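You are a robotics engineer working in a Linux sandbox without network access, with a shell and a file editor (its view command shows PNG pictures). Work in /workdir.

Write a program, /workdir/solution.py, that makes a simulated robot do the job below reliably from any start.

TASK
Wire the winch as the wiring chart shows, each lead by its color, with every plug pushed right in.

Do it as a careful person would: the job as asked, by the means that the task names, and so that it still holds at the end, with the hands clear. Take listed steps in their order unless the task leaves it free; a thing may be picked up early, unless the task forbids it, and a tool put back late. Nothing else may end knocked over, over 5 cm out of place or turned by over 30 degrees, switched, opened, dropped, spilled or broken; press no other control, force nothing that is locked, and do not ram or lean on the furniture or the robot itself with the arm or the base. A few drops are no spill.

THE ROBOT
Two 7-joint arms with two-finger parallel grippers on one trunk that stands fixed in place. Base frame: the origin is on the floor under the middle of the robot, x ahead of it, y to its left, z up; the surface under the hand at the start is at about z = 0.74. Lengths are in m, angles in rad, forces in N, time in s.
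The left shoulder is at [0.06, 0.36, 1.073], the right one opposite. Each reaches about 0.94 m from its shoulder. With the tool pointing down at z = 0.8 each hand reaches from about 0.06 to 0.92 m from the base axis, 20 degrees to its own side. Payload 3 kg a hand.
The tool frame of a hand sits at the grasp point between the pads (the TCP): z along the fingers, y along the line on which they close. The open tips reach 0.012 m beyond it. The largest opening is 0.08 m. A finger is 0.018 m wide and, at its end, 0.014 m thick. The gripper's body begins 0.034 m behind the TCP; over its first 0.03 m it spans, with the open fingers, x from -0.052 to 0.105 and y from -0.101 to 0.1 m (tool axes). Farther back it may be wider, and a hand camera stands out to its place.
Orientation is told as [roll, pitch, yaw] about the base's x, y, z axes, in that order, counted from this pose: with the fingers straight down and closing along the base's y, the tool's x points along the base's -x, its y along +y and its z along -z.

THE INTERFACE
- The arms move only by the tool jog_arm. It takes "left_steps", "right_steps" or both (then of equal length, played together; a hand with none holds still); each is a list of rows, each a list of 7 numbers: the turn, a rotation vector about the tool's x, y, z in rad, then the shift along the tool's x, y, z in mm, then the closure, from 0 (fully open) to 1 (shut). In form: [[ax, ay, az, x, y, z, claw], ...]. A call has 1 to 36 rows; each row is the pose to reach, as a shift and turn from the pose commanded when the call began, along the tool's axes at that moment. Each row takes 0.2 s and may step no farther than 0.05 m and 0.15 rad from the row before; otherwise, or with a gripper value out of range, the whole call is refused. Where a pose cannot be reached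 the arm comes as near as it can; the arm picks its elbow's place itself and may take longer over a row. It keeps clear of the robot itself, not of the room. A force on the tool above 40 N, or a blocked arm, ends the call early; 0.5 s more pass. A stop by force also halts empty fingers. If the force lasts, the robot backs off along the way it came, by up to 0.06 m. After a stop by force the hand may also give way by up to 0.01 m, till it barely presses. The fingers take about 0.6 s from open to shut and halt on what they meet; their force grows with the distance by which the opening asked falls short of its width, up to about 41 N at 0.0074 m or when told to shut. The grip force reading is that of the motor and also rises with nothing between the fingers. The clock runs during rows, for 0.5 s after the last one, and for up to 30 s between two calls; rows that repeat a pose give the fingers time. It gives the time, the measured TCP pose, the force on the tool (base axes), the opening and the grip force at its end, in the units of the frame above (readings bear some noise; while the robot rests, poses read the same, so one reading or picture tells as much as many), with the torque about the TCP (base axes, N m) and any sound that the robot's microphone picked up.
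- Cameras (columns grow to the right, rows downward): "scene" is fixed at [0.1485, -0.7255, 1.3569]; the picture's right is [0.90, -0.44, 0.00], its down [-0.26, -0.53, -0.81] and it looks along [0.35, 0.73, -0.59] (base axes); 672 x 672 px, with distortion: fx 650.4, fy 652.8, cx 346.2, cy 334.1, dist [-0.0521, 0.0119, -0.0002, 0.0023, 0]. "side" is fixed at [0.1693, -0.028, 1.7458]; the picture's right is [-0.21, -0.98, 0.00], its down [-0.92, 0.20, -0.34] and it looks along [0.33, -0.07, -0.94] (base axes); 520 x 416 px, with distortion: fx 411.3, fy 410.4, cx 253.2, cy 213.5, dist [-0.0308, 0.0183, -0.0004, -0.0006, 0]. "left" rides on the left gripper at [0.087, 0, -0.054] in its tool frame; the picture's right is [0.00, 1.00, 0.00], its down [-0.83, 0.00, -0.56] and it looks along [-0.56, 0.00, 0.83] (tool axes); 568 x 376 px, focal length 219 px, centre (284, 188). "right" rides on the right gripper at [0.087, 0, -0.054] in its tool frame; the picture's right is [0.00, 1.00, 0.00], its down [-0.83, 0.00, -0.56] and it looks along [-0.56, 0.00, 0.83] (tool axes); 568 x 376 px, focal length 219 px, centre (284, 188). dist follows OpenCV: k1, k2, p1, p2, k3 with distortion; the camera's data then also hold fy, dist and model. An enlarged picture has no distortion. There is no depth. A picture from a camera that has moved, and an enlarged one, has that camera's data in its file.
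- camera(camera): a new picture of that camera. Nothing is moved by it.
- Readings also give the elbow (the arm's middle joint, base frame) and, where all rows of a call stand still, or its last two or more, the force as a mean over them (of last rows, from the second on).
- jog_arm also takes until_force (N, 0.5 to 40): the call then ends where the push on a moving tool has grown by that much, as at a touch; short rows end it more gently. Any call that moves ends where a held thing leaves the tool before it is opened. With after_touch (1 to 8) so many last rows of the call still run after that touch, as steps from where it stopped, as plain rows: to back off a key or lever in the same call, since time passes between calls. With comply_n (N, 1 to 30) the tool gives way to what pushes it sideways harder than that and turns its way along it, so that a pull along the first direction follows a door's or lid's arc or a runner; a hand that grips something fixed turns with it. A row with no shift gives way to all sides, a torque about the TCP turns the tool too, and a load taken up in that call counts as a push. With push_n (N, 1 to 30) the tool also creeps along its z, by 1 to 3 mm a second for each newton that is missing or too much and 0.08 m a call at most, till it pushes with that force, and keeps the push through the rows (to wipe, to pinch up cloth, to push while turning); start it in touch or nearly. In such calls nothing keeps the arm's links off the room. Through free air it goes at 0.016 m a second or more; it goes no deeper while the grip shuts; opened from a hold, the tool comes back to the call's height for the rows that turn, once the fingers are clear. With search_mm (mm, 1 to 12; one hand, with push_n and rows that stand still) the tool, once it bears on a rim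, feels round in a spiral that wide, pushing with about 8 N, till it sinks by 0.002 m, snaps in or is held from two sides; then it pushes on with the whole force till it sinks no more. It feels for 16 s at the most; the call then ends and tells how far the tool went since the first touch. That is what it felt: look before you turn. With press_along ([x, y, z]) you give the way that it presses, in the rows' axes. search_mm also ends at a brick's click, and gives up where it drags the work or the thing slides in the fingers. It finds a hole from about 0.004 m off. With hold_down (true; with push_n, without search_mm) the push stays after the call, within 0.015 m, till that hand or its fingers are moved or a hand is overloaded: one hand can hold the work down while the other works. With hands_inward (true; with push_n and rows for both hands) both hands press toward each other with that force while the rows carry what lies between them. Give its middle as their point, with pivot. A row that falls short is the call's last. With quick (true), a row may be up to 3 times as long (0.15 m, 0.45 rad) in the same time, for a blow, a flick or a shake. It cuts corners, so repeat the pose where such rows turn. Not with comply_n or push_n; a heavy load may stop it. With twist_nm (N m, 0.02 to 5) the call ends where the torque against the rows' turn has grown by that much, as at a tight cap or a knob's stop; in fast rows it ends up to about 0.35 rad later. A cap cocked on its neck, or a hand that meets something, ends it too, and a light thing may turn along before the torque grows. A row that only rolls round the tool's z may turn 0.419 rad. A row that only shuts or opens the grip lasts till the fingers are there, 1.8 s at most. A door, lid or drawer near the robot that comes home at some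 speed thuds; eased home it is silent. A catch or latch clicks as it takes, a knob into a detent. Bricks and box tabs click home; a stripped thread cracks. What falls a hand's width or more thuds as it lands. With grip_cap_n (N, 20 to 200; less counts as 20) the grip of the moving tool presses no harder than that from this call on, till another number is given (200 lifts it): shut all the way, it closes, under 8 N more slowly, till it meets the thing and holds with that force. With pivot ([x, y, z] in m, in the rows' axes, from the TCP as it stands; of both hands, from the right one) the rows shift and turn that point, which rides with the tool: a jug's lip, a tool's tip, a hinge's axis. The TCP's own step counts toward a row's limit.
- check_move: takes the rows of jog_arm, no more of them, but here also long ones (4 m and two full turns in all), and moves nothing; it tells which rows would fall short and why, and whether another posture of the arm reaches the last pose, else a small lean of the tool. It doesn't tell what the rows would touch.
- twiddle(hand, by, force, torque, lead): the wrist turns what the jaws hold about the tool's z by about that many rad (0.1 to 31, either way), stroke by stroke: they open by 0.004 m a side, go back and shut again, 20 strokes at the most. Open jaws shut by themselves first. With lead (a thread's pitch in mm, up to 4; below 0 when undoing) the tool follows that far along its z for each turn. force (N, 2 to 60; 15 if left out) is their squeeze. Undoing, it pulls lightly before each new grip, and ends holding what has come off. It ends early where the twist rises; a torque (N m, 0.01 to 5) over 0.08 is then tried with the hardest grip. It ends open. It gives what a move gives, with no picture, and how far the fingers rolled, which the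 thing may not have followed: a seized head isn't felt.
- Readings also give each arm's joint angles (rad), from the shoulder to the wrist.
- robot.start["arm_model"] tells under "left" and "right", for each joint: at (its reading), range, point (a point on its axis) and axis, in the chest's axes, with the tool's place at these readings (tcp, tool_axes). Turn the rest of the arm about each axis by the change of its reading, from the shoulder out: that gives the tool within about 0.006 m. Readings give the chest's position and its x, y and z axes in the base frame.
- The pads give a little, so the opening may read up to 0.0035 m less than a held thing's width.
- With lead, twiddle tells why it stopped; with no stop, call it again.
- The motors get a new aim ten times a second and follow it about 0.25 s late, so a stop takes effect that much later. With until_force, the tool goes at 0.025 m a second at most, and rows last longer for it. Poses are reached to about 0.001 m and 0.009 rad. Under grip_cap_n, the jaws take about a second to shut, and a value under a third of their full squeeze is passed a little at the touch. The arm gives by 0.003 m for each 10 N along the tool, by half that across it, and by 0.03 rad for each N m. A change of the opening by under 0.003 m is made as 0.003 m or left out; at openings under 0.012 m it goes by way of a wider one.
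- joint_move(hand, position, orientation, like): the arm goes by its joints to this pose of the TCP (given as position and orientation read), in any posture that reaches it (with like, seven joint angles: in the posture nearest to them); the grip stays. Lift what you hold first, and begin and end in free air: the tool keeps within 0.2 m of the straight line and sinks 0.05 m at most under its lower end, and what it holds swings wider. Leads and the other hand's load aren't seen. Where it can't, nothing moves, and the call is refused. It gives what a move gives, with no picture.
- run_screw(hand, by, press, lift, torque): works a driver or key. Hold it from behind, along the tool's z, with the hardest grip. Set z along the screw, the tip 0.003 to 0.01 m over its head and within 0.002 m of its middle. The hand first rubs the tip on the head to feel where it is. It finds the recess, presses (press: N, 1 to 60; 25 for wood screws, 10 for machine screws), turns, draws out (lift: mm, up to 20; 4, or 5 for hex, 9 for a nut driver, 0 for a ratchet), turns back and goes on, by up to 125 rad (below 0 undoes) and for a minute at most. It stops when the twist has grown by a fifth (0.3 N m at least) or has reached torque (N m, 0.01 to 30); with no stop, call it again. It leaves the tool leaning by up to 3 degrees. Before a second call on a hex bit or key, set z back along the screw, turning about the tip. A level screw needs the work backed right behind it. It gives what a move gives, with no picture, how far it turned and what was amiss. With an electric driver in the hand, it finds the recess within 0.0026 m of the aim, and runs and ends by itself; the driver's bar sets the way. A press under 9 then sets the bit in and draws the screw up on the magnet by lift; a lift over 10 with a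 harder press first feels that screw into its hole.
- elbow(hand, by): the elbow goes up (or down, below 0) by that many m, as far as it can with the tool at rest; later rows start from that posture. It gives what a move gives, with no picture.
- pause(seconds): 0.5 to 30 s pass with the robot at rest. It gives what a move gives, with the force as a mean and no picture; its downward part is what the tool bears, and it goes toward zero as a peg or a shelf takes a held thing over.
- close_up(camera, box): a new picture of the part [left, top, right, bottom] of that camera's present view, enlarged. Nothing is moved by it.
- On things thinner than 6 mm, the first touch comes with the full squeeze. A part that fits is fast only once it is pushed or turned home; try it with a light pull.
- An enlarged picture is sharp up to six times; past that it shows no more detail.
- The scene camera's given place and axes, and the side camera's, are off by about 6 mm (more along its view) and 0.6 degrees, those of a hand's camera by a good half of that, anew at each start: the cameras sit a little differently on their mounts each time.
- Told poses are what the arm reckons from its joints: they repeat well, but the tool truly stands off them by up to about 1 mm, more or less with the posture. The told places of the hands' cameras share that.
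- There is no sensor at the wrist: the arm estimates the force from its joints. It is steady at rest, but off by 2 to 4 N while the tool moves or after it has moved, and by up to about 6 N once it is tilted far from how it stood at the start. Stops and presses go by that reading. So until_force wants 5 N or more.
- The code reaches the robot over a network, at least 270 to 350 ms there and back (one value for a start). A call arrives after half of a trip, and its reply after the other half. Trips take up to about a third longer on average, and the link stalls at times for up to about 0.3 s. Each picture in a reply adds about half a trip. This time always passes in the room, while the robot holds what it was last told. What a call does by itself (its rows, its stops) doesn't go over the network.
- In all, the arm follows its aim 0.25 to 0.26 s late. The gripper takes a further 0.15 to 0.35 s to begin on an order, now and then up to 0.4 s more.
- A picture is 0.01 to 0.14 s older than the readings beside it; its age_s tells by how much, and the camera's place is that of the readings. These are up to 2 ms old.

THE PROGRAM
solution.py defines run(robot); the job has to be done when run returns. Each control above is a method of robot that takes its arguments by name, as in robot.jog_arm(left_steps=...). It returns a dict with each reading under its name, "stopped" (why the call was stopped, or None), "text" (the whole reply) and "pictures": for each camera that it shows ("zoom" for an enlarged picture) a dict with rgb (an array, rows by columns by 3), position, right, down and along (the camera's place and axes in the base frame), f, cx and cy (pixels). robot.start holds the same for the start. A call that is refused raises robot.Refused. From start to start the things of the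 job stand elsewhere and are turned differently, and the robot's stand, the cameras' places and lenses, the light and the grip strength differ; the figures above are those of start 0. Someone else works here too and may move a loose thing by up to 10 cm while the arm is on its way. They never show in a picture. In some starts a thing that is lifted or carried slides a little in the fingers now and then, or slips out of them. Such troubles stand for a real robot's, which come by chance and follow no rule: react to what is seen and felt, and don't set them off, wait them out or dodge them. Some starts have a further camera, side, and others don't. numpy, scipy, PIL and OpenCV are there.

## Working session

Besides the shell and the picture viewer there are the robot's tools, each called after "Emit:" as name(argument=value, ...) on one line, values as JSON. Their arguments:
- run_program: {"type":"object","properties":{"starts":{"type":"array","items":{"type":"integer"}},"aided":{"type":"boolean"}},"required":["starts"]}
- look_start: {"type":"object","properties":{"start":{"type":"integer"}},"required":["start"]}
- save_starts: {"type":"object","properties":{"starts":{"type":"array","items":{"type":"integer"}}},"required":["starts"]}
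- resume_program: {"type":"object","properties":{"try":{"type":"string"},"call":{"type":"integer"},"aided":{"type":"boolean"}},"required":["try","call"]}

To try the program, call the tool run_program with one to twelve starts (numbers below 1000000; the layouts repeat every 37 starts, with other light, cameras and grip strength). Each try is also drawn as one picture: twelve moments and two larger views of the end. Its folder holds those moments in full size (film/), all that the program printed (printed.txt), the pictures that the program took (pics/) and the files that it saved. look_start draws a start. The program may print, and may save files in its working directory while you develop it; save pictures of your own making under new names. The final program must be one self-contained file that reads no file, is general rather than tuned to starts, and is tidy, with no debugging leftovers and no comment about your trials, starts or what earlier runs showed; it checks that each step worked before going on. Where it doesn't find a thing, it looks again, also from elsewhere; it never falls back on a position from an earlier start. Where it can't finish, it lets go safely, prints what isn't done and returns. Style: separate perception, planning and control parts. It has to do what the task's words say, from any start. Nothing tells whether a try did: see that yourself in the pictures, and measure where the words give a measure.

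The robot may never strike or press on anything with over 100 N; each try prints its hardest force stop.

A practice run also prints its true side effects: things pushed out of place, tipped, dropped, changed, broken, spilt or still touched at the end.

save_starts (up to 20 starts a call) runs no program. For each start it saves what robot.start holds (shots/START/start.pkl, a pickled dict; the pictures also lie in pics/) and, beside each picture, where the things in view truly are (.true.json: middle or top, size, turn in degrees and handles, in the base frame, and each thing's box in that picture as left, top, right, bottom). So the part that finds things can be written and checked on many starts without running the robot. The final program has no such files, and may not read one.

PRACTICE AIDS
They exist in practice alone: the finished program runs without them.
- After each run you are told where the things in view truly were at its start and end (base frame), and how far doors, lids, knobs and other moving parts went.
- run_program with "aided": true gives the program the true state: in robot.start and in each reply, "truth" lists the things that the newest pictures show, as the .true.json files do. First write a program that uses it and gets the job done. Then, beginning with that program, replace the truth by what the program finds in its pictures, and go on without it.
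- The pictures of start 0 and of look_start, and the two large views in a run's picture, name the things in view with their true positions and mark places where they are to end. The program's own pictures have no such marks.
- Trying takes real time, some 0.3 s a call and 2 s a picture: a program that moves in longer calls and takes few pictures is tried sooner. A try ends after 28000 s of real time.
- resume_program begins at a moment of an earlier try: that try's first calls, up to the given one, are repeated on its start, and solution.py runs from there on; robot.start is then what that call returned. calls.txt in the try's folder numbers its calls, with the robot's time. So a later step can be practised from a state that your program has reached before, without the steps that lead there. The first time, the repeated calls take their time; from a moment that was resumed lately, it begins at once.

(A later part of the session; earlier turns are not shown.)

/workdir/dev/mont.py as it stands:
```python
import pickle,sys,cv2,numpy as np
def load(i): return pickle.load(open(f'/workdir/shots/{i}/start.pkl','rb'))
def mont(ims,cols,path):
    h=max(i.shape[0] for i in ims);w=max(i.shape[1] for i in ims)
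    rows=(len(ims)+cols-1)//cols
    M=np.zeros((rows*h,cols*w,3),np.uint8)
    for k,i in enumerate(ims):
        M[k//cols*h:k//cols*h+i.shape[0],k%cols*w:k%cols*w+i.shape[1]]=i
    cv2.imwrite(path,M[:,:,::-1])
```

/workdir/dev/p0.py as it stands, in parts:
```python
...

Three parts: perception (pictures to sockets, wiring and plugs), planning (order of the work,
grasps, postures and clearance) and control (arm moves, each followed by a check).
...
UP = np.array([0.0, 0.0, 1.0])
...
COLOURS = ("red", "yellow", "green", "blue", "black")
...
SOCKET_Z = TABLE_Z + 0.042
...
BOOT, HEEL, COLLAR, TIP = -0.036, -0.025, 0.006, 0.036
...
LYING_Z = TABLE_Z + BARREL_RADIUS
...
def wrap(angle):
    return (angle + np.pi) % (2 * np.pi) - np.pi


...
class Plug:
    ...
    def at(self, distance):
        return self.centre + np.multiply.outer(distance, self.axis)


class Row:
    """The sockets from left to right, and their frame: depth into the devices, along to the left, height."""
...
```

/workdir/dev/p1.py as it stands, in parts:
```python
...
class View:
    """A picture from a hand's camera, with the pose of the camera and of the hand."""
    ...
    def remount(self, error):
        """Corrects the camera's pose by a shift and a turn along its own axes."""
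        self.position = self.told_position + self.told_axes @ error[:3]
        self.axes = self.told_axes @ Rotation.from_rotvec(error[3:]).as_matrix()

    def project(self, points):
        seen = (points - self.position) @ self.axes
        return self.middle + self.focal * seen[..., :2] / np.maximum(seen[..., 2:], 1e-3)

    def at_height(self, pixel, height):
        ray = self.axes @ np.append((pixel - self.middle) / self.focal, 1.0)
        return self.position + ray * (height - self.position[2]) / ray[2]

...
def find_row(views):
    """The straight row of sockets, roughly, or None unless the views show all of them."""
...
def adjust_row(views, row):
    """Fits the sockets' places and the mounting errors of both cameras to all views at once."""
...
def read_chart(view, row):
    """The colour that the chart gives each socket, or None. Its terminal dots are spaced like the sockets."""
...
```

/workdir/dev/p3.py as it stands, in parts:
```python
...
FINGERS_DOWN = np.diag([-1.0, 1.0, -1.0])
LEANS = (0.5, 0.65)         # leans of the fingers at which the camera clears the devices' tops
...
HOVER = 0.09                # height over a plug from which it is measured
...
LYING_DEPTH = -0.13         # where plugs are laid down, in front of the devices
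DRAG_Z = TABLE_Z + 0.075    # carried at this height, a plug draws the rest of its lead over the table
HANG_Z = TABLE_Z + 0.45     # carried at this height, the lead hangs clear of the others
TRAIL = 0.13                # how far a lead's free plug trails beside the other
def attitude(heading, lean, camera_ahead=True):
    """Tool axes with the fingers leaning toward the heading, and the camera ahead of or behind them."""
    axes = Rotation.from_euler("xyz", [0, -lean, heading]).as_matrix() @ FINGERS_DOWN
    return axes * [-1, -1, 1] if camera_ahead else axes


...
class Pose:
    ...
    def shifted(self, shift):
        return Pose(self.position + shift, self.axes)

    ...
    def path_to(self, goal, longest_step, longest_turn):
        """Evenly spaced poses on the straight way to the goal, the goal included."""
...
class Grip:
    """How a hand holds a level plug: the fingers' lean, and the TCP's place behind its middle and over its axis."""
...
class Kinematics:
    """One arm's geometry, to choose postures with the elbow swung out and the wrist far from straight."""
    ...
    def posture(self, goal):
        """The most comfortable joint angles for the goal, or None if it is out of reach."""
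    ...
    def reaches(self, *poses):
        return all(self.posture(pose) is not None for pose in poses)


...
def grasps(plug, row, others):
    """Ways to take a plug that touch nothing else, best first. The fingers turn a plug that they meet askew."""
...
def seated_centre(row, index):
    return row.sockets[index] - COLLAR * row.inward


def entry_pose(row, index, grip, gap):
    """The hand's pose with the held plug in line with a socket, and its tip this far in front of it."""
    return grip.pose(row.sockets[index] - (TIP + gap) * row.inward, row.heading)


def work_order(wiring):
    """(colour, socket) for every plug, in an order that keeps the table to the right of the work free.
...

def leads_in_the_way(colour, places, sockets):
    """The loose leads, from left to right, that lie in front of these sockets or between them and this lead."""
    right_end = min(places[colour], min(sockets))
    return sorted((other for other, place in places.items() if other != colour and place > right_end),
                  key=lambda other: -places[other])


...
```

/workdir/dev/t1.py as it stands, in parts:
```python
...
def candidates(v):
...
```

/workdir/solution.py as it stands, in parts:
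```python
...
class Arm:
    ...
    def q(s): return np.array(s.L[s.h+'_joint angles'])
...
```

```bash
cd /workdir/dev; python - <<'E'
s=open('p3.py').read()
a=s.index('def leads_in_the_way')
s=s[:a]+'''def parking_places(order, places, row):
    """New places, left of the devices, for the leads that lie where others are to be wired before them."""
    in_the_way, right_end = set(), np.inf
    for colour in dict.fromkeys(colour for colour, _ in order):
        if places[colour] > right_end - 0.03:
            in_the_way.add(colour)
        right_end = min(row.places[index] for name, index in order if name == colour)
    spots = row.places[0] + np.linspace(0.30, 0.15, len(in_the_way))
    return dict(zip(sorted(in_the_way, key=lambda colour: -places[colour]), spots))


@dataclass
class Transfer:
    """One hand's move with a plug, which ends in front of a socket or else with the plug laid down."""
    hand: str
    grasp: Grasp
    way: list
    to_socket: bool


def carrying_way(row, grip, start, end, hanging):
    """Poses that take a held plug along the row, low or else high over the other leads."""
    corners = [(start, HANG_Z), (end, HANG_Z)] if hanging else [(start, DRAG_Z)]
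    return [grip.pose(row.point(LYING_DEPTH, along, height), row.heading)
            for along, height in corners + [(end, DRAG_Z)]]


def plan_transfer(arms, row, plug, others, place, index=None, tethered=False):
    """The best transfer of a plug into a socket, or else toward a place along the row; None if there is none."""
    start = row.along(plug.centre)
    hanging = not tethered and place < start - 0.12 and any(row.along(other.centre) < start for other in others)
    if hanging:
        place -= 0.08
    hands = sorted(arms, key=lambda hand: -arms[hand].side * (plug.centre[1] + row.point(0, place, 0)[1]))
    choices = [(hand, grasp) for grasp in grasps(plug, row, others)[:8] for hand in hands
               if arms[hand].reaches(grasp.pose, grasp.pose.shifted(HOVER * UP))]
    for hand, grasp in choices if index is not None else ():
        entry = [entry_pose(row, index, grasp.grip, gap) for gap in (0.035, -0.04)]
        if grasp.grip.lean in LEANS and arms[hand].reaches(*entry):
            for end in np.linspace(row.places[index] if tethered else place, row.places[index], 3):
                way = carrying_way(row, grasp.grip, start, end, hanging)
                if arms[hand].reaches(*way):
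                    return Transfer(hand, grasp, way + entry[:1], True)
    for end in np.linspace(place, start, 2 + int(abs(start - place) / 0.025)):
        for hand, grasp in choices[:4]:
            way = carrying_way(row, grasp.grip, start, end, hanging)
            if arms[hand].reaches(way[-1].at_height(LYING_Z), *way):
                return Transfer(hand, grasp, way, False)
    return None


'''
open('p3.py','w').write(s)
E
cat > p4.py <<'E'
# ---------------------------------------------------------------------------------------------
# Control
# ---------------------------------------------------------------------------------------------

FULL_OPENING = 0.08
HOLDING = (0.0115, 0.016)   # openings that a barrel between the fingers gives
TOUCH_FORCE = 6
PUSH_FORCE = 30
HOME = 0.002                # a plug is home with its collar no farther than this from the socket
ATTEMPTS = 7


class Mishap(Exception):
    """A step did not work out."""


class Arm:
    """One arm with its gripper and camera. Rows count from the commanded pose, so that is kept as the aim."""

    def __init__(self, robot, hand):
        self.robot, self.hand, self.reply = robot, hand, robot.start
        self.kinematics = Kinematics(robot.start, hand)
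        self.aim, self.closure, self.mount = self.pose, 0.0, np.zeros(6)
        self.first_view = View(robot.start["pictures"][hand], hand, self.pose, self.opening)

    @property
    def pose(self):
        turn = Rotation.from_euler("xyz", self.reply[f"{self.hand}_orientation"])
        return Pose(np.array(self.reply[f"{self.hand}_position"]), turn.as_matrix() @ FINGERS_DOWN)

    @property
    def opening(self):
        return self.reply[f"{self.hand}_width"]

    def call(self, control, **arguments):
        try:
            return control(**arguments)
        except self.robot.Refused as refusal:
            raise Mishap(f"a call was refused: {refusal}") from refusal

    def jog(self, *goals, opening=None, step=0.04, rest=0, **guard):
        """Straight moves through the goals. With a guard it tells whether the call was stopped early."""
        if opening is not None:
            self.closure = float(np.clip(1 - opening / FULL_OPENING, 0, 1))
        poses = [self.aim]
        for goal in goals or [self.aim]:
            poses += poses[-1].path_to(goal, step, 0.12)
        rows = [[*Rotation.from_matrix(self.aim.axes.T @ pose.axes).as_rotvec().tolist(),
                 *(1000 * (pose.position - self.aim.position) @ self.aim.axes).tolist(), self.closure]
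                for pose in poses[1:] + poses[-1:] * rest]
        self.reply = self.call(self.robot.jog_arm, **{f"{self.hand}_steps": rows}, **guard)
        stopped = self.reply["stopped"]
        self.aim = replace(poses[-1], position=self.pose.position) if stopped or "push_n" in guard else poses[-1]
        if not guard and (stopped or np.linalg.norm(self.pose.position - self.aim.position) > 0.006):
            raise Mishap(f"the {self.hand} hand fell short: {stopped or 'out of reach'}")
        return bool(stopped)

    def travel(self, goal, step=0.45, turn=1.2):
        """A long move by the joints, in parts short enough to stay near the straight line."""
        poses = self.pose.path_to(goal, step, turn)
        for pose in poses:
            joints = self.kinematics.posture(pose)
            if joints is None:
                if pose is poses[-1]:
                    raise Mishap(f"a pose is out of the {self.hand} hand's reach")
                continue
            orientation = Rotation.from_matrix(pose.axes @ FINGERS_DOWN).as_euler("xyz")
            self.reply = self.call(self.robot.joint_move, hand=self.hand, position=pose.position.tolist(),
                                   orientation=orientation.tolist(), like=joints.tolist())
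            self.aim = self.pose if self.reply["stopped"] else pose
            if self.reply["stopped"]:
                raise Mishap(f"the {self.hand} hand was stopped: {self.reply['stopped']}")

    def look(self, points=None):
        """A picture from the hand's camera, enlarged round the points if there are any."""
        if points is None:
            picture = self.call(self.robot.camera, camera=self.hand)["pictures"][self.hand]
        else:
            first, now = self.first_view, self.pose
            pixels = first.project(first.tool.position + (points - now.position) @ now.axes @ first.tool.axes.T)
            size = np.array(first.rgb.shape[1::-1])
            box = np.r_[np.clip(pixels.min(axis=0) - 4, 0, size - 40), np.clip(pixels.max(axis=0) + 4, 40, size)]
            picture = self.call(self.robot.close_up, camera=self.hand, box=box.astype(int).tolist())["pictures"]["zoom"]
        view = View(picture, self.hand, self.pose, self.opening)
        view.remount(self.mount)
        return view

    def holds_plug(self):
        return self.closure == 1 and HOLDING[0] < self.opening < HOLDING[1]

    def press(self, way):
        """Presses the held plug along this way, feeling for the hole. Tells whether a snap was heard."""
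        self.jog(rest=4, push_n=PUSH_FORCE, press_along=(way @ self.aim.axes).tolist(), search_mm=6)
        return "snap" in self.reply["text"]


def around(point, *half_sizes):
    """The corners of a box round a point."""
    return point + np.stack(np.meshgrid(*[(-half, half) for half in half_sizes]), axis=-1).reshape(-1, 3)


class Job:
    def __init__(self, robot):
        self.arms = {hand: Arm(robot, hand) for hand in ("left", "right")}
        self.active = None
        self.row = self.wiring = None
        self.places = {}      # colour: where along the row its leftmost loose plug was last seen
        self.home = set()     # the sockets whose plugs are in

    def use(self, hand):
        """Gives the table to one hand, or to none; the other waits at its side."""
        if self.active not in (None, hand):
            arm = self.arms[self.active]
            side = arm.kinematics.side
            arm.travel(Pose(np.array([0.45, 0.6 * side, 1.05]), attitude(0.3 * side, LEANS[0])), step=0.6)
        self.active = hand
        return self.arms.get(hand)

    def go_to(self, pose):
        """Brings an empty hand to the pose, the one at work if it reaches it."""
        for hand in sorted(self.arms, key=lambda hand: hand != self.active):
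            if self.arms[hand].kinematics.reaches(pose):
                arm = self.use(hand)
                arm.travel(pose)
                return arm
        raise Mishap("a pose is out of both hands' reach")

    def survey(self):
        """Finds the sockets, calibrates both cameras on them and reads the chart."""
        for ahead, aside in ((0.48, 0.0), (0.48, 0.12), (0.48, -0.12), (0.56, 0.05), (0.42, -0.05)):
            views = []
            for arm in self.arms.values():
                across = aside + 0.28 * arm.kinematics.side
                arm.jog(Pose(np.array([ahead, across, 1.02]), attitude(0, 0.3, camera_ahead=False)))
                views += [arm.look(around(np.array([ahead + 0.24, across + half, SOCKET_Z]), 0.1, 0.16, 0.012))
                          for half in (-0.15, 0.15)]
            row = find_row(views)
            if row:
                break
        else:
            raise Mishap("the sockets were not all found")

        def stand(depth, along, height):
            point = row.point(depth, along, height)
            return point + max(0.0, 0.45 - point[0]) * row.inward

        def half_row(side):
            return around(row.point(0, 0.11 * side, SOCKET_Z), 0.02, 0.2, 0.02)

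        for arm in self.arms.values():
            side = arm.kinematics.side
            arm.jog(Pose(stand(-0.16, 0.33 * side, 0.96), attitude(row.heading - 0.5 * side, 0.15, camera_ahead=False)))
            views.append(arm.look(half_row(side)))
        for hand in ("right", "left"):
            arm = self.use(hand)
            side = arm.kinematics.side
            arm.travel(Pose(stand(-0.2, 0.07 * side, 0.9), attitude(row.heading, 1.1)), turn=np.inf)
            views.append(arm.look(half_row(side)))
            arm.travel(Pose(stand(-0.24, 0.02 * side, 1.0), attitude(row.heading, 1.4)))
            views.append(arm.look(around(row.point(0.1, 0, 0.93), 0.1, 0.25, 0.12)))
            self.wiring = self.wiring or read_chart(views[-1], row)
        self.row, mounts = adjust_row(views, row)
        for hand, arm in self.arms.items():
            arm.mount = mounts[hand]
        for depth, along in ((-0.15, 0.0), (-0.2, 0.1), (-0.2, -0.1)):
            if not self.wiring:
                arm = self.go_to(Pose(stand(depth, along, 1.05), attitude(row.heading, 1.4)))
                self.wiring = read_chart(arm.look(around(row.point(0.2, 0, 0.95), 0.05, 0.22, 0.12)), self.row)
        if not self.wiring:
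            raise Mishap("the chart could not be read")

    def seated_plugs(self):
        return [Plug(self.wiring[index], seated_centre(self.row, index), self.row.heading) for index in self.home]

    def find(self, colour):
        """The loose plugs in a view that shows this colour: first where it was last seen, then all over the table."""
        sweep = [(depth, along) for depth in (-0.125, -0.24) for along in (0.2, 0.5, -0.2, -0.5)]
        for depth, along in [(-0.125, self.places[colour])] * (colour in self.places) + sweep:
            pose = Pose(self.row.point(depth, along, 0.97), attitude(self.row.heading, LEANS[0]))
            if not any(arm.kinematics.reaches(pose) for arm in self.arms.values()):
                continue
            view = self.go_to(pose).look()
            plugs = sorted(find_plugs(view, self.row, self.seated_plugs()), key=lambda plug: self.row.along(plug.centre))
            self.places.update({plug.colour: self.row.along(plug.centre) for plug in plugs})
            if any(plug.colour == colour for plug in plugs):
                return view, plugs[::-1]
        raise Mishap(f"no loose {colour} plug was seen")

    def take(self, colour, place, index=None, tethered=False):
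        """Finds a loose plug of this colour, measures it from close by and lifts it. Gives the planned transfer."""
        def plan(hands, plug, plugs):
            others = [other for other in plugs if np.linalg.norm(other.centre - plug.centre) > 0.01]
            return plan_transfer({hand: self.arms[hand].kinematics for hand in hands}, self.row, plug,
                                 others + self.seated_plugs(), place, index, tethered)

        overview, plugs = self.find(colour)
        for plug in (plug for plug in plugs if plug.colour == colour):
            transfer = plan(self.arms, plug, plugs)
            if transfer:
                break
        else:
            raise Mishap(f"no hand can take a {colour} plug")
        arm = self.use(transfer.hand)
        arm.travel(transfer.grasp.pose.shifted(HOVER * UP))
        plugs.remove(plug)
        plug = measure_plug(arm.look(around(plug.centre, 0.055, 0.055, 0.008)), overview, plug)
        transfer = plug and plan([transfer.hand], plug, plugs)
        if not transfer:
            raise Mishap(f"the {colour} plug is not where it was")
        grasp = transfer.grasp
        arm.jog(grasp.pose.shifted(0.06 * UP), grasp.pose.shifted(0.02 * UP), opening=grasp.opening, rest=1)
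        arm.jog(grasp.pose.shifted(-0.004 * UP), step=0.003, until_force=TOUCH_FORCE)
        if arm.pose.position[2] > grasp.pose.position[2] + 0.005:
            raise Mishap(f"something lies in the fingers' way to the {colour} plug")
        arm.jog(arm.aim.shifted(0.0005 * UP), opening=0)
        if not arm.holds_plug():
            raise Mishap(f"the fingers missed the {colour} plug")
        arm.jog(arm.aim.at_height(max(DRAG_Z, arm.aim.position[2] + 0.02)))
        return arm, transfer

    def carry(self, arm, way):
        for pose in way:
            if np.linalg.norm(pose.position - arm.pose.position) > 0.03 or pose is way[-1]:
                arm.travel(pose, step=0.25)
            if not arm.holds_plug():
                raise Mishap("the plug slipped out of the fingers")

    def let_go(self, arm):
        """Lays down what the hand holds, and lifts the open hand."""
        if arm.closure == 1 and arm.opening > 0.003 and arm.pose.position[2] > LYING_Z + 0.02:
            arm.travel(arm.pose.shifted(min(0, -0.09 - self.row.depth(arm.pose.position)) * self.row.inward)
                       .at_height(DRAG_Z), step=0.25)
            arm.jog(arm.aim.at_height(LYING_Z + 0.003), step=0.005, until_force=TOUCH_FORCE)
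        arm.jog(opening=max(arm.opening, 0.028), rest=1)
        arm.jog(arm.aim.at_height(max(arm.aim.position[2], LYING_Z + HOVER + 0.01)))

    def push_home(self, arm, grip, index):
        """Pushes the held plug into the socket in front of it and lets go of it, or else draws it back."""
        row = self.row
        for _ in range(2):
            snapped = arm.press(row.inward)
            collar = row.depth(arm.pose.position - row.sockets[index] + row.origin) + grip.back + COLLAR
            if snapped or collar > -0.008:
                break
            arm.jog(entry_pose(row, index, grip, 0.008))
        else:
            arm.jog(entry_pose(row, index, grip, 0.035))
            raise Mishap("the plug did not go in")
        arm.jog(opening=0.028, rest=1)
        arm.jog(arm.aim.shifted(0.035 * UP - 0.015 * row.inward), self.inspection_pose(index))

    def inspection_pose(self, index):
        return Pose(self.row.sockets[index] - 0.095 * self.row.inward + 0.07 * UP, attitude(self.row.heading, LEANS[0]))

    def inspect(self, arm, index):
        """How far the socket's plug stands out from home, or None if the socket has none of its colour."""
        plug = Plug(self.wiring[index], seated_centre(self.row, index), self.row.heading)
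        return seating_gap(arm.look(around(plug.at(-0.02), 0.04, 0.04, 0.008)), plug)

    def connect(self, index):
        """One try at a socket. It may end with the plug laid down for the other hand or for a better grip."""
        colour, row = self.wiring[index], self.row
        partner = next((other for other in self.home if self.wiring[other] == colour), None)
        place = row.places[index] if partner is None else row.places[partner] - TRAIL
        if partner is not None:
            self.places[colour] = place
        arm, transfer = self.take(colour, place, index, tethered=partner is not None)
        self.carry(arm, transfer.way)
        if not transfer.to_socket:
            self.places[colour] = row.along(arm.pose.position)
            self.let_go(arm)
            return
        self.places[colour] = row.places[index]
        expected = Plug(colour, arm.pose.position + transfer.grasp.grip.back * row.inward - transfer.grasp.grip.above * UP, row.heading)
        held = measure_held(arm.look(around(expected.centre, 0.042, 0.02, 0.008)), expected)
        if held is None:
            raise Mishap("the plug does not sit well in the fingers")
        offset = held.centre - arm.pose.position
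        grip = Grip(transfer.grasp.grip.lean - held.pitch, offset @ held.axis, -offset @ np.cross(held.axis, row.left))
        arm.jog(entry_pose(row, index, grip, 0.008))
        self.push_home(arm, grip, index)
        gap = self.inspect(arm, index)
        if gap is None or gap > HOME:
            raise Mishap("the plug is not home")
        self.home.add(index)

    def park(self, colour, place):
        arm, transfer = self.take(colour, place)
        self.carry(arm, transfer.way)
        self.places[colour] = self.row.along(arm.pose.position)
        self.let_go(arm)

    def persist(self, finished, step, *arguments):
        """Repeats a step until it is finished, letting go after every mishap."""
        for _ in range(ATTEMPTS):
            if finished():
                break
            try:
                step(*arguments)
            except Mishap as mishap:
                print(f"Trying again: {mishap}.")
                self.let_go(self.arms[self.active])

    def work(self):
        self.survey()
        order = work_order(self.wiring)
        for colour in COLOURS:
            if colour not in self.places:
                self.find(colour)
        for colour, place in parking_places(order, self.places, self.row).items():
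            self.persist(lambda: self.places[colour] > place - 0.05, self.park, colour, place)
        for _, index in order:
            self.persist(lambda: index in self.home, self.connect, index)
        self.use(None)


def run(robot):
    job = Job(robot)
    try:
        job.work()
    except Mishap as mishap:
        print(f"Stopping: {mishap}.")
    print(sorted(job.home))
E
cat > stub.py <<'E'


def true_plugs(view):
    out=[]
    for t in view.truth or []:
        if 'plug' in t['name']:
            h=wrap(np.radians(t['yaw']+90)); pitch=np.radians(90-t['tilt'])
            if abs(h)>2: h=wrap(h+np.pi); pitch=-pitch
            out.append(Plug(t['name'].split()[0],np.array(t['centre']),h,pitch))
    return out
def find_plugs(view,row,seated):
    return [p for p in true_plugs(view) if all(np.linalg.norm(p.centre-s.centre)>0.01 for s in seated)]
def measure_plug(view,overview,plug):
    c=[p for p in true_plugs(view) if p.colour==plug.colour and np.linalg.norm(p.centre-plug.centre)<0.03]
    return min(c,key=lambda p:np.linalg.norm(p.centre-plug.centre)) if c else None
def measure_held(view,plug):
    return plug
def seating_gap(view,plug):
    p=measure_plug(view,None,plug)
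    return p and float((plug.centre-p.centre)@plug.axis)
E
cat > hook.py <<'E'


# ===== development hook: logs calls, keeps pictures =====
import pickle as _pk, time as _tm, traceback as _tb
_LOG=open('log.txt','w'); _N=[0]; _TRUTH=[None]; _T0=_tm.time()
np.set_printoptions(precision=4,suppress=True,linewidth=220)
def _log(*a):
    print(*a,file=_LOG); _LOG.flush()
_print=print
def print(*a,**k):
    if 'file' not in k: _log('PRINT',*a)
    _print(*a,**k)
_call=Arm.call
def _logged(self,control,**kw):
    _N[0]+=1; t=_tm.time()
    try: L=_call(self,control,**kw)
    except Mishap as m:
        _log(_N[0],'REFUSED',m); raise
    _TRUTH[0]=L.get('truth'); h=self.hand
    if 'camera' not in kw:
        ex=[l for l in L['text'].split('\n') if not l.startswith(('left_','right_','chest','t:','left joints','right joints'))]
        kind='jm' if 'like' in kw else 'jog%d'%len(kw[h+'_steps'])
        _log(_N[0],kind,h[0],'t',L['t'],L[h+'_position'],L[h+'_orientation'],'w',L[h+'_width'],'F',L[h+'_wrist_force'],'q',np.round(L[h+'_joint angles'],2).tolist(),'real %.0f'%(_tm.time()-t),[e[:90] for e in ex] or '')
    return L
Arm.call=_logged
_look=Arm.look
def _kept(self,points=None):
    import sys
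    v=_look(self,points); v.truth=_TRUTH[0]; who=sys._getframe(1).f_code.co_name
    name=f'v{_N[0]:03d}_{who}'
    _pk.dump(dict(rgb=v.rgb.astype(np.uint8),position=v.told_position,right=v.told_axes[:,0],down=v.told_axes[:,1],along=v.told_axes[:,2],f=v.focal,cx=v.middle[0],cy=v.middle[1],hand=v.hand,tool=(v.tool.position,v.tool.axes),opening=v.opening,mount=self.mount,truth=v.truth,points=points,row=_JOB[0].row and (_JOB[0].row.sockets,_JOB[0].row.heading),home=sorted(_JOB[0].home)),open(name+'.pkl','wb'))
    _log(_N[0],'look',name,'f=%.0f'%v.focal); return v
Arm.look=_kept
def _short(x):
    if isinstance(x,Plug): return f'<{x.colour} {np.round(x.centre,4).tolist()} h={np.degrees(x.heading):.1f} p={np.degrees(x.pitch):.1f} s={x.score:.2f}>'
    if isinstance(x,Transfer): return f'<T {x.hand} sock={x.to_socket} open={x.grasp.opening:.3f} lean={x.grasp.grip.lean} head={np.degrees(np.arctan2(x.grasp.pose.axes[0,1],-x.grasp.pose.axes[1,1])):.0f} way={[np.round(p.position,2).tolist() for p in x.way]}>'
    if isinstance(x,Row): return f'<Row {x.heading:.4f} {x.sockets.mean(0)} {np.round(x.sockets[:,1],4).tolist()}>'
    if isinstance(x,(list,tuple)): return '['+', '.join(_short(a) for a in x)+']'
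    return str(x)
def _trace(name):
    f=globals()[name]
    def g(*a,**k):
        t=_tm.time(); r=f(*a,**k)
        tr=''
        if name in('measure_plug','measure_held','seating_gap') and getattr(a[0],'truth',None):
            col=[x for x in a if isinstance(x,Plug)][0].colour
            tr=' TRUE '+str([(q['centre'],q['yaw']+90,q['tilt']) for q in a[0].truth if q['name']==col+' bullet plug'])
        _log('   ',name,'%.1fs'%(_tm.time()-t),_short(r),tr); return r
    globals()[name]=g
for _n in('find_row','adjust_row','read_chart','find_plugs','measure_plug','measure_held','seating_gap','plan_transfer','parking_places'):
    if _n in globals(): _trace(_n)
_JOB=[None]; _init=Job.__init__
def _init2(self,robot):
    _JOB[0]=self; _init(self,robot)
Job.__init__=_init2
_run=run
def run(robot):
    try: _run(robot)
    except Exception:
        _log(_tb.format_exc()); raise
    _log('real total %.0f'%(_tm.time()-_T0))
E
cat p0.py p1.py p3.py p4.py stub.py hook.py > ../solution.py; cd ..; python -c "
import ast;ast.parse(open('solution.py').read())"
cat dev/p0.py dev/p1.py dev/p3.py dev/p4.py > dev/lib.py; cd dev; python - <<'E'
from lib import *
from mont import load
import json,time
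np.set_printoptions(precision=2,suppress=True,linewidth=200)
s=load(0);K={h:Kinematics(s,h) for h in('left','right')}
al=np.array([.295,.193,.137,.04,-.005,-.05,-.095,-.14,-.239,-.291])
for xf,yc in [(0.64,0),(0.64,0.1),(0.69,0.2),(0.79,0),(0.79,0.2)]:
    row=Row(np.array([[xf,yc+a,0.782] for a in al]),0.)
    def stand(depth, along, height):
        point = row.point(depth, along, height)
        return point + max(0.0, 0.45 - point[0]) * row.inward
    for h,k in K.items():
        print(xf,yc,h,k.posture(Pose(stand(-0.2, 0.07 * k.side, 0.9), attitude(0, 1.1))),k.posture(Pose(stand(-0.24, 0.02 * k.side, 1.0), attitude(0, 1.4))),k.reaches(Pose(np.array([0.45, 0.6 * k.side, 1.05]), attitude(0.3 * k.side, LEANS[0]))))
    def T(name,u,v,hd,place,idx,teth,others=()):
        t=time.time();p=Plug('red',row.point(u,v,LYING_Z),hd)
        o=[Plug('red',seated_centre(row,i),0.) for i in others]
        r=plan_transfer(K,row,p,o,place,idx,teth)
        print('   ',name,'%.1fs'%(time.time()-t),r and (r.hand,r.to_socket,r.grasp.grip.lean,round(r.grasp.opening,3),'head %.2f'%np.arctan2(r.grasp.pose.axes[0,1],-r.grasp.pose.axes[1,1]),[row.along(w.position).round(2) for w in r.way]))
    P=row.places
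    T('park',-0.11,0.28,0,P[0]+0.3,None,False)
    T('green A',-0.11,-0.03,0,P[0],0,False)
    T('green B',-0.11,0.15,-0.8,P[0]-TRAIL,3,True,[0])
    T('black A',-0.11,-0.18,0,P[4],4,False,[0,3])
    T('black B',-0.11,-0.15,-0.8,P[4]-TRAIL,2,True,[0,3,4])
    T('red A',-0.11,-0.31,0.3,P[5],5,False,[0,3,4,2])
    T('red B',-0.11,-0.20,-0.8,P[5]-TRAIL,1,True,[0,3,4,2,5])
    T('yel A',-0.13,0.6,0,P[7],7,False,range(6))
    T('yel B',-0.11,-0.28,-0.8,P[7]-TRAIL,8,True,[*range(6),7])
    T('blue A',-0.13,0.45,0,P[9],9,False,[*range(6),7,8])
    T('blue A2',-0.13,-0.28,0,P[9],9,False,[*range(6),7,8])
    T('blue B',-0.11,-0.43,-0.8,P[9]-TRAIL,6,True,[*range(6),7,8,9])
E
```

```text
0.64 0 left [-0.67  1.01  1.43  2.67 -2.4   1.59 -0.93] [-0.55  1.    1.57  2.63 -2.47  1.86 -0.98] True
0.64 0 right [-0.8   1.    1.46  2.74 -2.45  1.55 -0.94] [-0.67  1.    1.61  2.71 -2.5   1.83 -0.99] True
    park 0.1s ('left', False, 0.5, np.float64(0.03), 'head -0.00', [np.float64(0.28), np.float64(0.61)])
    green A 0.1s ('left', True, 0.5, np.float64(0.03), 'head -0.00', [np.float64(-0.03), np.float64(0.31), np.float64(0.31)])
    green B 0.1s ('left', True, 0.5, np.float64(0.03), 'head -0.80', [np.float64(0.15), np.float64(0.06), np.float64(0.06)])
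    black A 0.1s ('right', True, 0.5, np.float64(0.03), 'head -0.00', [np.float64(-0.18), np.float64(0.01), np.float64(0.01)])
    black B 0.1s ('right', True, 0.5, np.float64(0.03), 'head -0.80', [np.float64(-0.15), np.float64(0.15), np.float64(0.15)])
    red A 0.2s ('right', True, 0.5, np.float64(0.03), 'head 0.30', [np.float64(-0.31), np.float64(-0.03), np.float64(-0.03)])
    red B 0.1s ('right', True, 0.5, np.float64(0.03), 'head -0.80', [np.float64(-0.2), np.float64(0.21), np.float64(0.21)])
    yel A 0.3s ('left', True, 0.5, np.float64(0.03), 'head -0.00', [np.float64(0.6), np.float64(-0.2), np.float64(-0.2), np.float64(-0.12)])
    yel B 0.1s ('right', True, 0.5, np.float64(0.03), 'head -0.80', [np.float64(-0.28), np.float64(-0.22), np.float64(-0.22)])
    blue A 0.8s ('left', False, 0.5, np.float64(0.03), 'head -0.00', [np.float64(0.45), np.float64(-0.26), np.float64(-0.26)])
    blue A2 0.1s ('right', True, 0.5, np.float64(0.03), 'head -0.00', [np.float64(-0.28), np.float64(-0.28), np.float64(-0.28)])
    blue B 0.3s ('right', True, 0.5, np.float64(0.03), 'head -0.80', [np.float64(-0.43), np.float64(-0.08), np.float64(-0.08)])
0.64 0.1 left [-1.07  0.7   1.55  2.84 -2.45  1.26 -0.79] [-1.04  0.72  1.8   2.85 -2.41  1.56 -0.82] True
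0.64 0.1 right [-0.42  1.02  1.38  2.5  -2.32  1.63 -0.91] [-0.29  1.    1.48  2.44 -2.43  1.89 -0.99] True
    park 0.3s ('left', False, 0.5, np.float64(0.03), 'head -0.00', [np.float64(0.28), np.float64(0.61)])
    green A 0.1s ('left', True, 0.5, np.float64(0.03), 'head -0.00', [np.float64(-0.03), np.float64(0.31), np.float64(0.31)])
    green B 0.2s ('left', True, 0.5, np.float64(0.03), 'head -0.80', [np.float64(0.15), np.float64(0.06), np.float64(0.06)])
    black A 0.1s ('right', True, 0.5, np.float64(0.03), 'head -0.00', [np.float64(-0.18), np.float64(0.01), np.float64(0.01)])
    black B 0.1s ('right', True, 0.5, np.float64(0.03), 'head -0.80', [np.float64(-0.15), np.float64(0.15), np.float64(0.15)])
    red A 0.1s ('right', True, 0.5, np.float64(0.03), 'head 0.30', [np.float64(-0.31), np.float64(-0.03), np.float64(-0.03)])
    red B 0.1s ('left', True, 0.5, np.float64(0.03), 'head -0.80', [np.float64(-0.2), np.float64(0.21), np.float64(0.21)])
    yel A 0.3s ('left', True, 0.5, np.float64(0.03), 'head -0.00', [np.float64(0.6), np.float64(-0.2), np.float64(-0.2), np.float64(-0.12)])
    yel B 0.1s ('right', True, 0.5, np.float64(0.03), 'head -0.80', [np.float64(-0.28), np.float64(-0.22), np.float64(-0.22)])
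    blue A 0.3s ('left', True, 0.5, np.float64(0.03), 'head -0.00', [np.float64(0.45), np.float64(-0.36), np.float64(-0.36), np.float64(-0.28)])
    blue A2 0.1s ('right', True, 0.5, np.float64(0.03), 'head -0.00', [np.float64(-0.28), np.float64(-0.28), np.float64(-0.28)])
    blue B 0.1s ('right', True, 0.5, np.float64(0.03), 'head -0.80', [np.float64(-0.43), np.float64(-0.08), np.float64(-0.08)])
0.69 0.2 left [-1.46  0.7   1.53  2.84 -2.74  1.   -0.85] None True
0.69 0.2 right [-0.11  1.08  1.26  2.14 -2.29  1.59 -0.99] [ 0.04  1.04  1.35  2.12 -2.41  1.89 -1.03] True
    park 0.3s ('left', False, 0.5, np.float64(0.03), 'head -0.00', [np.float64(0.28), np.float64(0.61)])
    green A 0.1s ('left', True, 0.5, np.float64(0.03), 'head -0.00', [np.float64(-0.03), np.float64(0.31), np.float64(0.31)])
    green B 0.3s ('left', True, 0.5, np.float64(0.03), 'head -0.80', [np.float64(0.15), np.float64(0.06), np.float64(0.06)])
    black A 0.1s ('left', True, 0.5, np.float64(0.03), 'head -0.00', [np.float64(-0.18), np.float64(0.01), np.float64(0.01)])
    black B 0.1s ('left', True, 0.5, np.float64(0.03), 'head -0.80', [np.float64(-0.15), np.float64(0.15), np.float64(0.15)])
    red A 0.1s ('left', True, 0.5, np.float64(0.03), 'head 0.30', [np.float64(-0.31), np.float64(-0.03), np.float64(-0.03)])
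    red B 0.1s ('left', True, 0.5, np.float64(0.03), 'head -0.80', [np.float64(-0.2), np.float64(0.21), np.float64(0.21)])
    yel A 0.4s ('left', True, 0.5, np.float64(0.03), 'head -0.00', [np.float64(0.6), np.float64(-0.2), np.float64(-0.2), np.float64(-0.12)])
    yel B 0.1s ('right', True, 0.5, np.float64(0.03), 'head -0.80', [np.float64(-0.28), np.float64(-0.22), np.float64(-0.22)])
    blue A 0.3s ('left', True, 0.5, np.float64(0.03), 'head -0.00', [np.float64(0.45), np.float64(-0.36), np.float64(-0.36), np.float64(-0.28)])
    blue A2 0.1s ('right', True, 0.5, np.float64(0.03), 'head -0.00', [np.float64(-0.28), np.float64(-0.28), np.float64(-0.28)])
    blue B 0.1s ('right', True, 0.5, np.float64(0.03), 'head -0.80', [np.float64(-0.43), np.float64(-0.08), np.float64(-0.08)])
0.79 0 left [-0.65  1.05  1.3   2.33 -2.51  1.32 -1.09] [-0.51  0.71  1.38  2.4  -2.42  1.47 -0.88] True
0.79 0 right [-0.75  1.04  1.31  2.39 -2.54  1.28 -1.1 ] [-0.64  0.71  1.44  2.47 -2.46  1.45 -0.87] True
    park 0.2s ('left', False, 0.5, np.float64(0.03), 'head -0.00', [np.float64(0.28), np.float64(0.61)])
    green A 0.1s ('left', True, 0.5, np.float64(0.03), 'head -0.00', [np.float64(-0.03), np.float64(0.31), np.float64(0.31)])
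    green B 0.2s ('left', True, 0.5, np.float64(0.03), 'head -0.80', [np.float64(0.15), np.float64(0.06), np.float64(0.06)])
    black A 0.1s ('right', True, 0.5, np.float64(0.03), 'head -0.00', [np.float64(-0.18), np.float64(0.01), np.float64(0.01)])
    black B 0.1s ('left', True, 0.5, np.float64(0.03), 'head -0.80', [np.float64(-0.15), np.float64(0.15), np.float64(0.15)])
    red A 0.3s ('right', True, 0.5, np.float64(0.03), 'head 0.30', [np.float64(-0.31), np.float64(-0.03), np.float64(-0.03)])
    red B 0.1s ('left', True, 0.5, np.float64(0.03), 'head -0.80', [np.float64(-0.2), np.float64(0.21), np.float64(0.21)])
    yel A 0.7s ('left', False, 0.5, np.float64(0.03), 'head -0.00', [np.float64(0.6), np.float64(-0.16), np.float64(-0.16)])
    yel B 0.3s ('right', True, 0.5, np.float64(0.03), 'head -0.80', [np.float64(-0.28), np.float64(-0.22), np.float64(-0.22)])
    blue A 1.2s ('left', False, 0.5, np.float64(0.03), 'head -0.00', [np.float64(0.45), np.float64(-0.16), np.float64(-0.16)])
    blue A2 0.3s ('right', True, 0.5, np.float64(0.03), 'head -0.00', [np.float64(-0.28), np.float64(-0.28), np.float64(-0.28)])
    blue B 0.3s ('right', True, 0.5, np.float64(0.03), 'head -0.80', [np.float64(-0.43), np.float64(-0.08), np.float64(-0.08)])
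0.79 0.2 left [-1.18  0.73  1.3   2.53 -2.73  0.89 -0.9 ] [-1.37  0.7   1.69  2.74 -2.74  1.19 -0.84] True
0.79 0.2 right [-0.13  1.12  1.19  1.92 -2.36  1.4  -1.11] [-0.02  1.07  1.28  1.95 -2.51  1.68 -1.12] True
    park 0.3s ('left', False, 0.5, np.float64(0.03), 'head -0.00', [np.float64(0.28), np.float64(0.61)])
    green A 0.1s ('left', True, 0.5, np.float64(0.03), 'head -0.00', [np.float64(-0.03), np.float64(0.31), np.float64(0.31)])
    green B 0.3s ('left', True, 0.5, np.float64(0.03), 'head -0.80', [np.float64(0.15), np.float64(0.06), np.float64(0.06)])
    black A 0.1s ('left', True, 0.5, np.float64(0.03), 'head -0.00', [np.float64(-0.18), np.float64(0.01), np.float64(0.01)])
    black B 0.1s ('left', True, 0.5, np.float64(0.03), 'head -0.80', [np.float64(-0.15), np.float64(0.15), np.float64(0.15)])
    red A 0.1s ('left', True, 0.5, np.float64(0.03), 'head 0.30', [np.float64(-0.31), np.float64(-0.03), np.float64(-0.03)])
    red B 0.1s ('left', True, 0.5, np.float64(0.03), 'head -0.80', [np.float64(-0.2), np.float64(0.21), np.float64(0.21)])
    yel A 0.3s ('left', True, 0.5, np.float64(0.03), 'head -0.00', [np.float64(0.6), np.float64(-0.2), np.float64(-0.2), np.float64(-0.12)])
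    yel B 0.1s ('right', True, 0.5, np.float64(0.03), 'head -0.80', [np.float64(-0.28), np.float64(-0.22), np.float64(-0.22)])
    blue A 0.3s ('left', True, 0.5, np.float64(0.03), 'head -0.00', [np.float64(0.45), np.float64(-0.36), np.float64(-0.36), np.float64(-0.28)])
    blue A2 0.1s ('right', True, 0.5, np.float64(0.03), 'head -0.00', [np.float64(-0.28), np.float64(-0.28), np.float64(-0.28)])
    blue B 0.2s ('right', True, 0.5, np.float64(0.03), 'head -0.80', [np.float64(-0.43), np.float64(-0.08), np.float64(-0.08)])
```

```bash
cd /workdir/dev; python - <<'E'
s=open('p3.py').read()
a=s.index('@dataclass\nclass Transfer')
s=s[:a]+'''def waiting_place(row):
    """Where a lead that is fetched back waits its turn, right of the devices."""
    return row.places[-1] - 0.13


@dataclass
class Errand:
    """Where a plug is wanted: in a socket if there is one, and else on the table at a place along the row."""
    place: float
    socket: int = None
    hanging: bool = False     # the lead has to be lifted over others
    tethered: bool = False    # the lead's other plug is in already


@dataclass
class Transfer:
    """One hand's move with a plug, which ends in front of a socket or else with the plug laid down."""
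    hand: str
    grasp: Grasp
    way: list
    to_socket: bool


def carrying_way(row, grip, start, end, hanging):
    """Poses that take a held plug along the row, low or else high over the other leads."""
    corners = [(start, HANG_Z), (end, HANG_Z)] if hanging else [(start, DRAG_Z)]
    return [grip.pose(row.point(LYING_DEPTH, along, height), row.heading)
            for along, height in corners + [(end, DRAG_Z)]]


def plan_transfer(arms, row, plug, others, errand):
    """The best transfer that does the errand, or else gets as far as one hand can; None if there is none."""
    start = row.along(plug.centre)
    hands = sorted(arms, key=lambda hand: -arms[hand].side * (plug.centre[1] + row.point(0, errand.place, 0)[1]))
    choices = [(hand, grasp) for grasp in grasps(plug, row, others)[:8] for hand in hands
               if arms[hand].reaches(grasp.pose, grasp.pose.shifted(HOVER * UP))]
    for hand, grasp in choices:
        if errand.socket is None or grasp.grip.lean not in LEANS:
            continue
        entry = [entry_pose(row, errand.socket, grasp.grip, gap) for gap in (0.035, -0.04)]
        end = row.places[errand.socket] if errand.tethered else errand.place
        way = carrying_way(row, grasp.grip, start, end, errand.hanging) + entry[:1]
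        if arms[hand].reaches(entry[1], *way):
            return Transfer(hand, grasp, way, True)
    for end in np.linspace(errand.place, start, 2 + int(abs(start - errand.place) / 0.025)):
        for hand, grasp in choices[:3]:
            way = carrying_way(row, grasp.grip, start, end, errand.hanging)
            if arms[hand].reaches(way[-1].at_height(LYING_Z), *way[::-1]):
                return Transfer(hand, grasp, way, False)
    return None


'''
open('p3.py','w').write(s)
s=open('p4.py').read()
a=s.index('    def take(');b=s.index('        arm = self.use(transfer.hand)')
s=s[:a]+'''    def crosses_wiring(self, start, end):
        return any(end < self.row.places[index] < start - 0.05 for index in self.home)

    def take(self, overview, plugs, candidates, errand):
        """Measures the first candidate that a hand can take from close by, and lifts it."""
        def plan(hands, plug):
            others = [other for other in plugs if other is not candidate] + self.seated_plugs()
            return plan_transfer({hand: self.arms[hand].kinematics for hand in hands}, self.row, plug, others, errand)

        colour = candidates[0].colour
        for candidate in candidates:
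            transfer = plan(self.arms, candidate)
            if transfer:
                break
        else:
            raise Mishap(f"no hand can take a {colour} plug")
'''+s[b:]
s=s.replace('''        plugs.remove(plug)
        plug = measure_plug(arm.look(around(plug.centre, 0.055, 0.055, 0.008)), overview, plug)
        transfer = plug and plan([transfer.hand], plug, plugs)
''','''        plug = measure_plug(arm.look(around(candidate.centre, 0.055, 0.055, 0.008)), overview, candidate)
        transfer = plug and plan([transfer.hand], plug)
''')
s=s.replace('''            if any(plug.colour == colour for plug in plugs):
                return view, plugs[::-1]
''','''            wanted = [plug for plug in reversed(plugs) if plug.colour == colour]
            if wanted:
                return view, plugs, wanted
''').replace('"""The loose plugs in a view that shows this colour: first where it was last seen, then all over the table."""','''"""Looks for a lead where it was last seen, then all over the table.

        Gives the view, the loose plugs in it, and those of this colour from left to right.
        """''')
a=s.index('        place = row.places[index] if partner');b=s.index('        self.carry(arm, transfer.way)')
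s=s[:a]+'''        if partner is not None:
            self.places[colour] = row.places[partner] - TRAIL
            errand = Errand(self.places[colour], index, tethered=True)
        seen = self.find(colour)
        if partner is None:
            hanging = self.crosses_wiring(self.places[colour], row.places[index])
            errand = Errand(row.places[index] - 0.07 * hanging, index, hanging)
        arm, transfer = self.take(*seen, errand)
'''+s[b:]
a=s.index('    def park(');b=s.index('    def work(')
s=s[:a]+'''    def shift(self, colour, place):
        """One try at getting a lead's left plug to a place along the row. Tells whether it lies there already."""
        overview, plugs, wanted = self.find(colour)
        start = self.places[colour]
        if abs(start - place) < 0.06:
            return True
        errand = Errand(place, hanging=self.crosses_wiring(start, place))
        if place < start and not errand.hanging:
            wanted, errand = wanted[::-1], Errand(place - TRAIL)
        arm, transfer = self.take(overview, plugs, wanted, errand)
        self.carry(arm, transfer.way)
        self.places[colour] = self.row.along(arm.pose.position)
        self.let_go(arm)
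        return False

    def persist(self, step, *arguments):
        """Repeats a step until it tells that it is finished, letting go after every mishap."""
        for _ in range(ATTEMPTS):
            try:
                if step(*arguments):
                    break
            except Mishap as mishap:
                print(f"Trying again: {mishap}.")
                self.let_go(self.arms[self.active])

'''+s[b:]
s=s.replace('''            self.let_go(arm)
            return
''','''            self.let_go(arm)
            return False
''').replace('''        self.home.add(index)
''','''        self.home.add(index)
        return True
''')
a=s.index('        for colour, place in parking_places');b=s.index('        self.use(None)')
s=s[:a]+'''        parked = parking_places(order, self.places, self.row)
        for colour, place in parked.items():
            self.persist(self.shift, colour, place)
        for colour, index in order:
            if parked.pop(colour, None) is not None:
                while parked:
                    self.persist(self.shift, parked.popitem()[0], waiting_place(self.row))
            self.persist(self.connect, index)
'''+s[b:]
s=s.replace("point = row.point(depth, along, height)\n","point = row.point(depth, along - 0.6 * row.origin[1], height)\n")
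s=s.replace("stand(-0.16, 0.33 * side, 0.96)","stand(-0.16, 0.34 * side, 0.96)").replace("stand(-0.2, 0.07 * side, 0.9)","stand(-0.2, 0.09 * side, 0.9)").replace("stand(-0.24, 0.02 * side, 1.0)","stand(-0.24, 0.04 * side, 1.0)")
open('p4.py','w').write(s)
E
cat > mk.sh <<'E'
cd /workdir/dev; cat p0.py p1.py $( [ -f p2.py ] && echo p2.py ) p3.py p4.py > lib.py; cat lib.py "$@" > ../solution.py; python -m py_compile ../solution.py; python -m pyflakes lib.py 2>/dev/null
E
sh mk.sh stub.py hook.py
```

```text
(no output)
```

Emit:
run_program(starts=[0,1], aided=true)

```text
start 0: the program crashed; ended at 30 s after 19 calls; force stops 0; side effects: none; picture: runs/008_start0/film.png
truly, at the start (base frame, m): green winch lead middle [0.416, -0.048, 0.743]; green bullet plug middle [0.536, -0.038, 0.747], turned -101.0 degrees; green bullet plug middle [0.524, -0.101, 0.747], turned -101.0 degrees; red winch lead middle [0.411, -0.377, 0.744]; red bullet plug middle [0.509, -0.308, 0.747], turned -70.0 degrees; red bullet plug middle [0.53, -0.368, 0.747], turned -70.0 degrees; black winch lead middle [0.429, -0.222, 0.744]; black bullet plug middle [0.54, -0.177, 0.747], turned -83.0 degrees; black bullet plug middle [0.547, -0.241, 0.747], turned -83.0 degrees; yellow winch lead middle [0.417, 0.24, 0.744]; yellow bullet plug middle [0.529, 0.282, 0.747], turned -85.0 degrees; yellow bullet plug middle [0.534, 0.218, 0.747], turned -85.0 degrees; blue winch lead middle [0.435, 0.089, 0.744]; blue bullet plug middle [0.527, 0.165, 0.747], turned -66.0 degrees; blue bullet plug middle [0.553, 0.106, 0.747], turned -66.0 degrees
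truly, at the end (base frame, m): green winch lead middle [0.416, -0.048, 0.743]; green bullet plug middle [0.536, -0.038, 0.747], turned -101.0 degrees; green bullet plug middle [0.524, -0.101, 0.747], turned -101.0 degrees; red winch lead middle [0.411, -0.377, 0.744]; red bullet plug middle [0.509, -0.308, 0.747], turned -70.0 degrees; red bullet plug middle [0.53, -0.368, 0.747], turned -70.0 degrees; black winch lead middle [0.429, -0.222, 0.744]; black bullet plug middle [0.54, -0.177, 0.747], turned -83.0 degrees; black bullet plug middle [0.547, -0.241, 0.747], turned -83.0 degrees; yellow winch lead middle [0.417, 0.24, 0.744]; yellow bullet plug middle [0.529, 0.282, 0.747], turned -85.0 degrees; yellow bullet plug middle [0.534, 0.218, 0.747], turned -85.0 degrees; blue winch lead middle [0.435, 0.089, 0.744]; blue bullet plug middle [0.527, 0.165, 0.747], turned -66.0 degrees; blue bullet plug middle [0.553, 0.106, 0.747], turned -66.0 degrees
Traceback (most recent call last):
  File "solution.py", line 924, in run
    try: _run(robot)
         ~~~~^^^^^^^
  File "solution.py", line 843, in run
    job.work()
    ~~~~~~~~^^
  File "solution.py", line 824, in work
    self.survey()
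    ~~~~~~~~~~~^^
  File "solution.py", line 663, in survey
    self.row, mounts = adjust_row(views, row)
                       ~~~~~~~~~~^^^^^^^^^^^^
  File "solution.py", line 909, in g
    t=_tm.time(); r=f(*a,**k)
                    ~^^^^^^^^
  File "solution.py", line 189, in adjust_row
    if (pixel := socket_pixel(view, row, socket, reach)) is not None]
                 ~~~~~~~~~~~~^^^^^^^^^^^^^^^^^^^^^^^^^^
  File "solution.py", line 177, in socket_pixel
    if score[i, j] < max(0.8, score[i - 1:i + 2, j - 1:j + 2].max()):
                              ~~~~~~~~~~~~~~~~~~~~~~~~~~~~~~~~~~~^^
ValueError: zero-size array to reduction operation maximum which has no identity

start 1: the program crashed; ended at 34 s after 20 calls; force stops 0; side effects: none; picture: runs/008_start1/film.png
truly, at the start (base frame, m): green winch lead middle [0.567, 0.093, 0.743]; green bullet plug middle [0.678, 0.138, 0.747], turned -83.0 degrees; green bullet plug middle [0.685, 0.074, 0.747], turned -83.0 degrees; red winch lead middle [0.604, -0.134, 0.746]; red bullet plug middle [0.717, -0.11, 0.748], turned -93.0 degrees; red bullet plug middle [0.72, -0.146, 0.747], turned -81.0 degrees; black winch lead middle [0.597, -0.063, 0.746]; black bullet plug middle [0.701, 0.003, 0.747], turned -71.0 degrees; black bullet plug middle [0.711, -0.057, 0.748], turned -69.0 degrees; yellow winch lead middle [0.617, 0.472, 0.744]; yellow bullet plug middle [0.72, 0.534, 0.747], turned -74.0 degrees; yellow bullet plug middle [0.737, 0.472, 0.747], turned -74.0 degrees; blue winch lead middle [0.516, 0.295, 0.744]; blue bullet plug middle [0.636, 0.294, 0.747], turned -106.0 degrees; blue bullet plug middle [0.618, 0.233, 0.747], turned -106.0 degrees
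truly, at the end (base frame, m): green winch lead middle [0.567, 0.093, 0.743]; green bullet plug middle [0.678, 0.138, 0.747], turned -83.0 degrees; green bullet plug middle [0.685, 0.074, 0.747], turned -83.0 degrees; red winch lead middle [0.604, -0.134, 0.746]; red bullet plug middle [0.717, -0.11, 0.748], turned -93.0 degrees; red bullet plug middle [0.72, -0.146, 0.747], turned -81.0 degrees; black winch lead middle [0.597, -0.063, 0.746]; black bullet plug middle [0.701, 0.003, 0.747], turned -71.0 degrees; black bullet plug middle [0.711, -0.057, 0.748], turned -69.0 degrees; yellow winch lead middle [0.617, 0.472, 0.744]; yellow bullet plug middle [0.72, 0.534, 0.747], turned -74.0 degrees; yellow bullet plug middle [0.737, 0.472, 0.747], turned -74.0 degrees; blue winch lead middle [0.516, 0.295, 0.744]; blue bullet plug middle [0.636, 0.294, 0.747], turned -106.0 degrees; blue bullet plug middle [0.618, 0.233, 0.747], turned -106.0 degrees
Traceback (most recent call last):
  File "solution.py", line 924, in run
    try: _run(robot)
         ~~~~^^^^^^^
  File "solution.py", line 843, in run
    job.work()
    ~~~~~~~~^^
  File "solution.py", line 824, in work
    self.survey()
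    ~~~~~~~~~~~^^
  File "solution.py", line 663, in survey
    self.row, mounts = adjust_row(views, row)
                       ~~~~~~~~~~^^^^^^^^^^^^
  File "solution.py", line 909, in g
    t=_tm.time(); r=f(*a,**k)
                    ~^^^^^^^^
  File "solution.py", line 189, in adjust_row
    if (pixel := socket_pixel(view, row, socket, reach)) is not None]
                 ~~~~~~~~~~~~^^^^^^^^^^^^^^^^^^^^^^^^^^
  File "solution.py", line 177, in socket_pixel
    if score[i, j] < max(0.8, score[i - 1:i + 2, j - 1:j + 2].max()):
                              ~~~~~~~~~~~~~~~~~~~~~~~~~~~~~~~~~~~^^
ValueError: zero-size array to reduction operation maximum which has no identity
```

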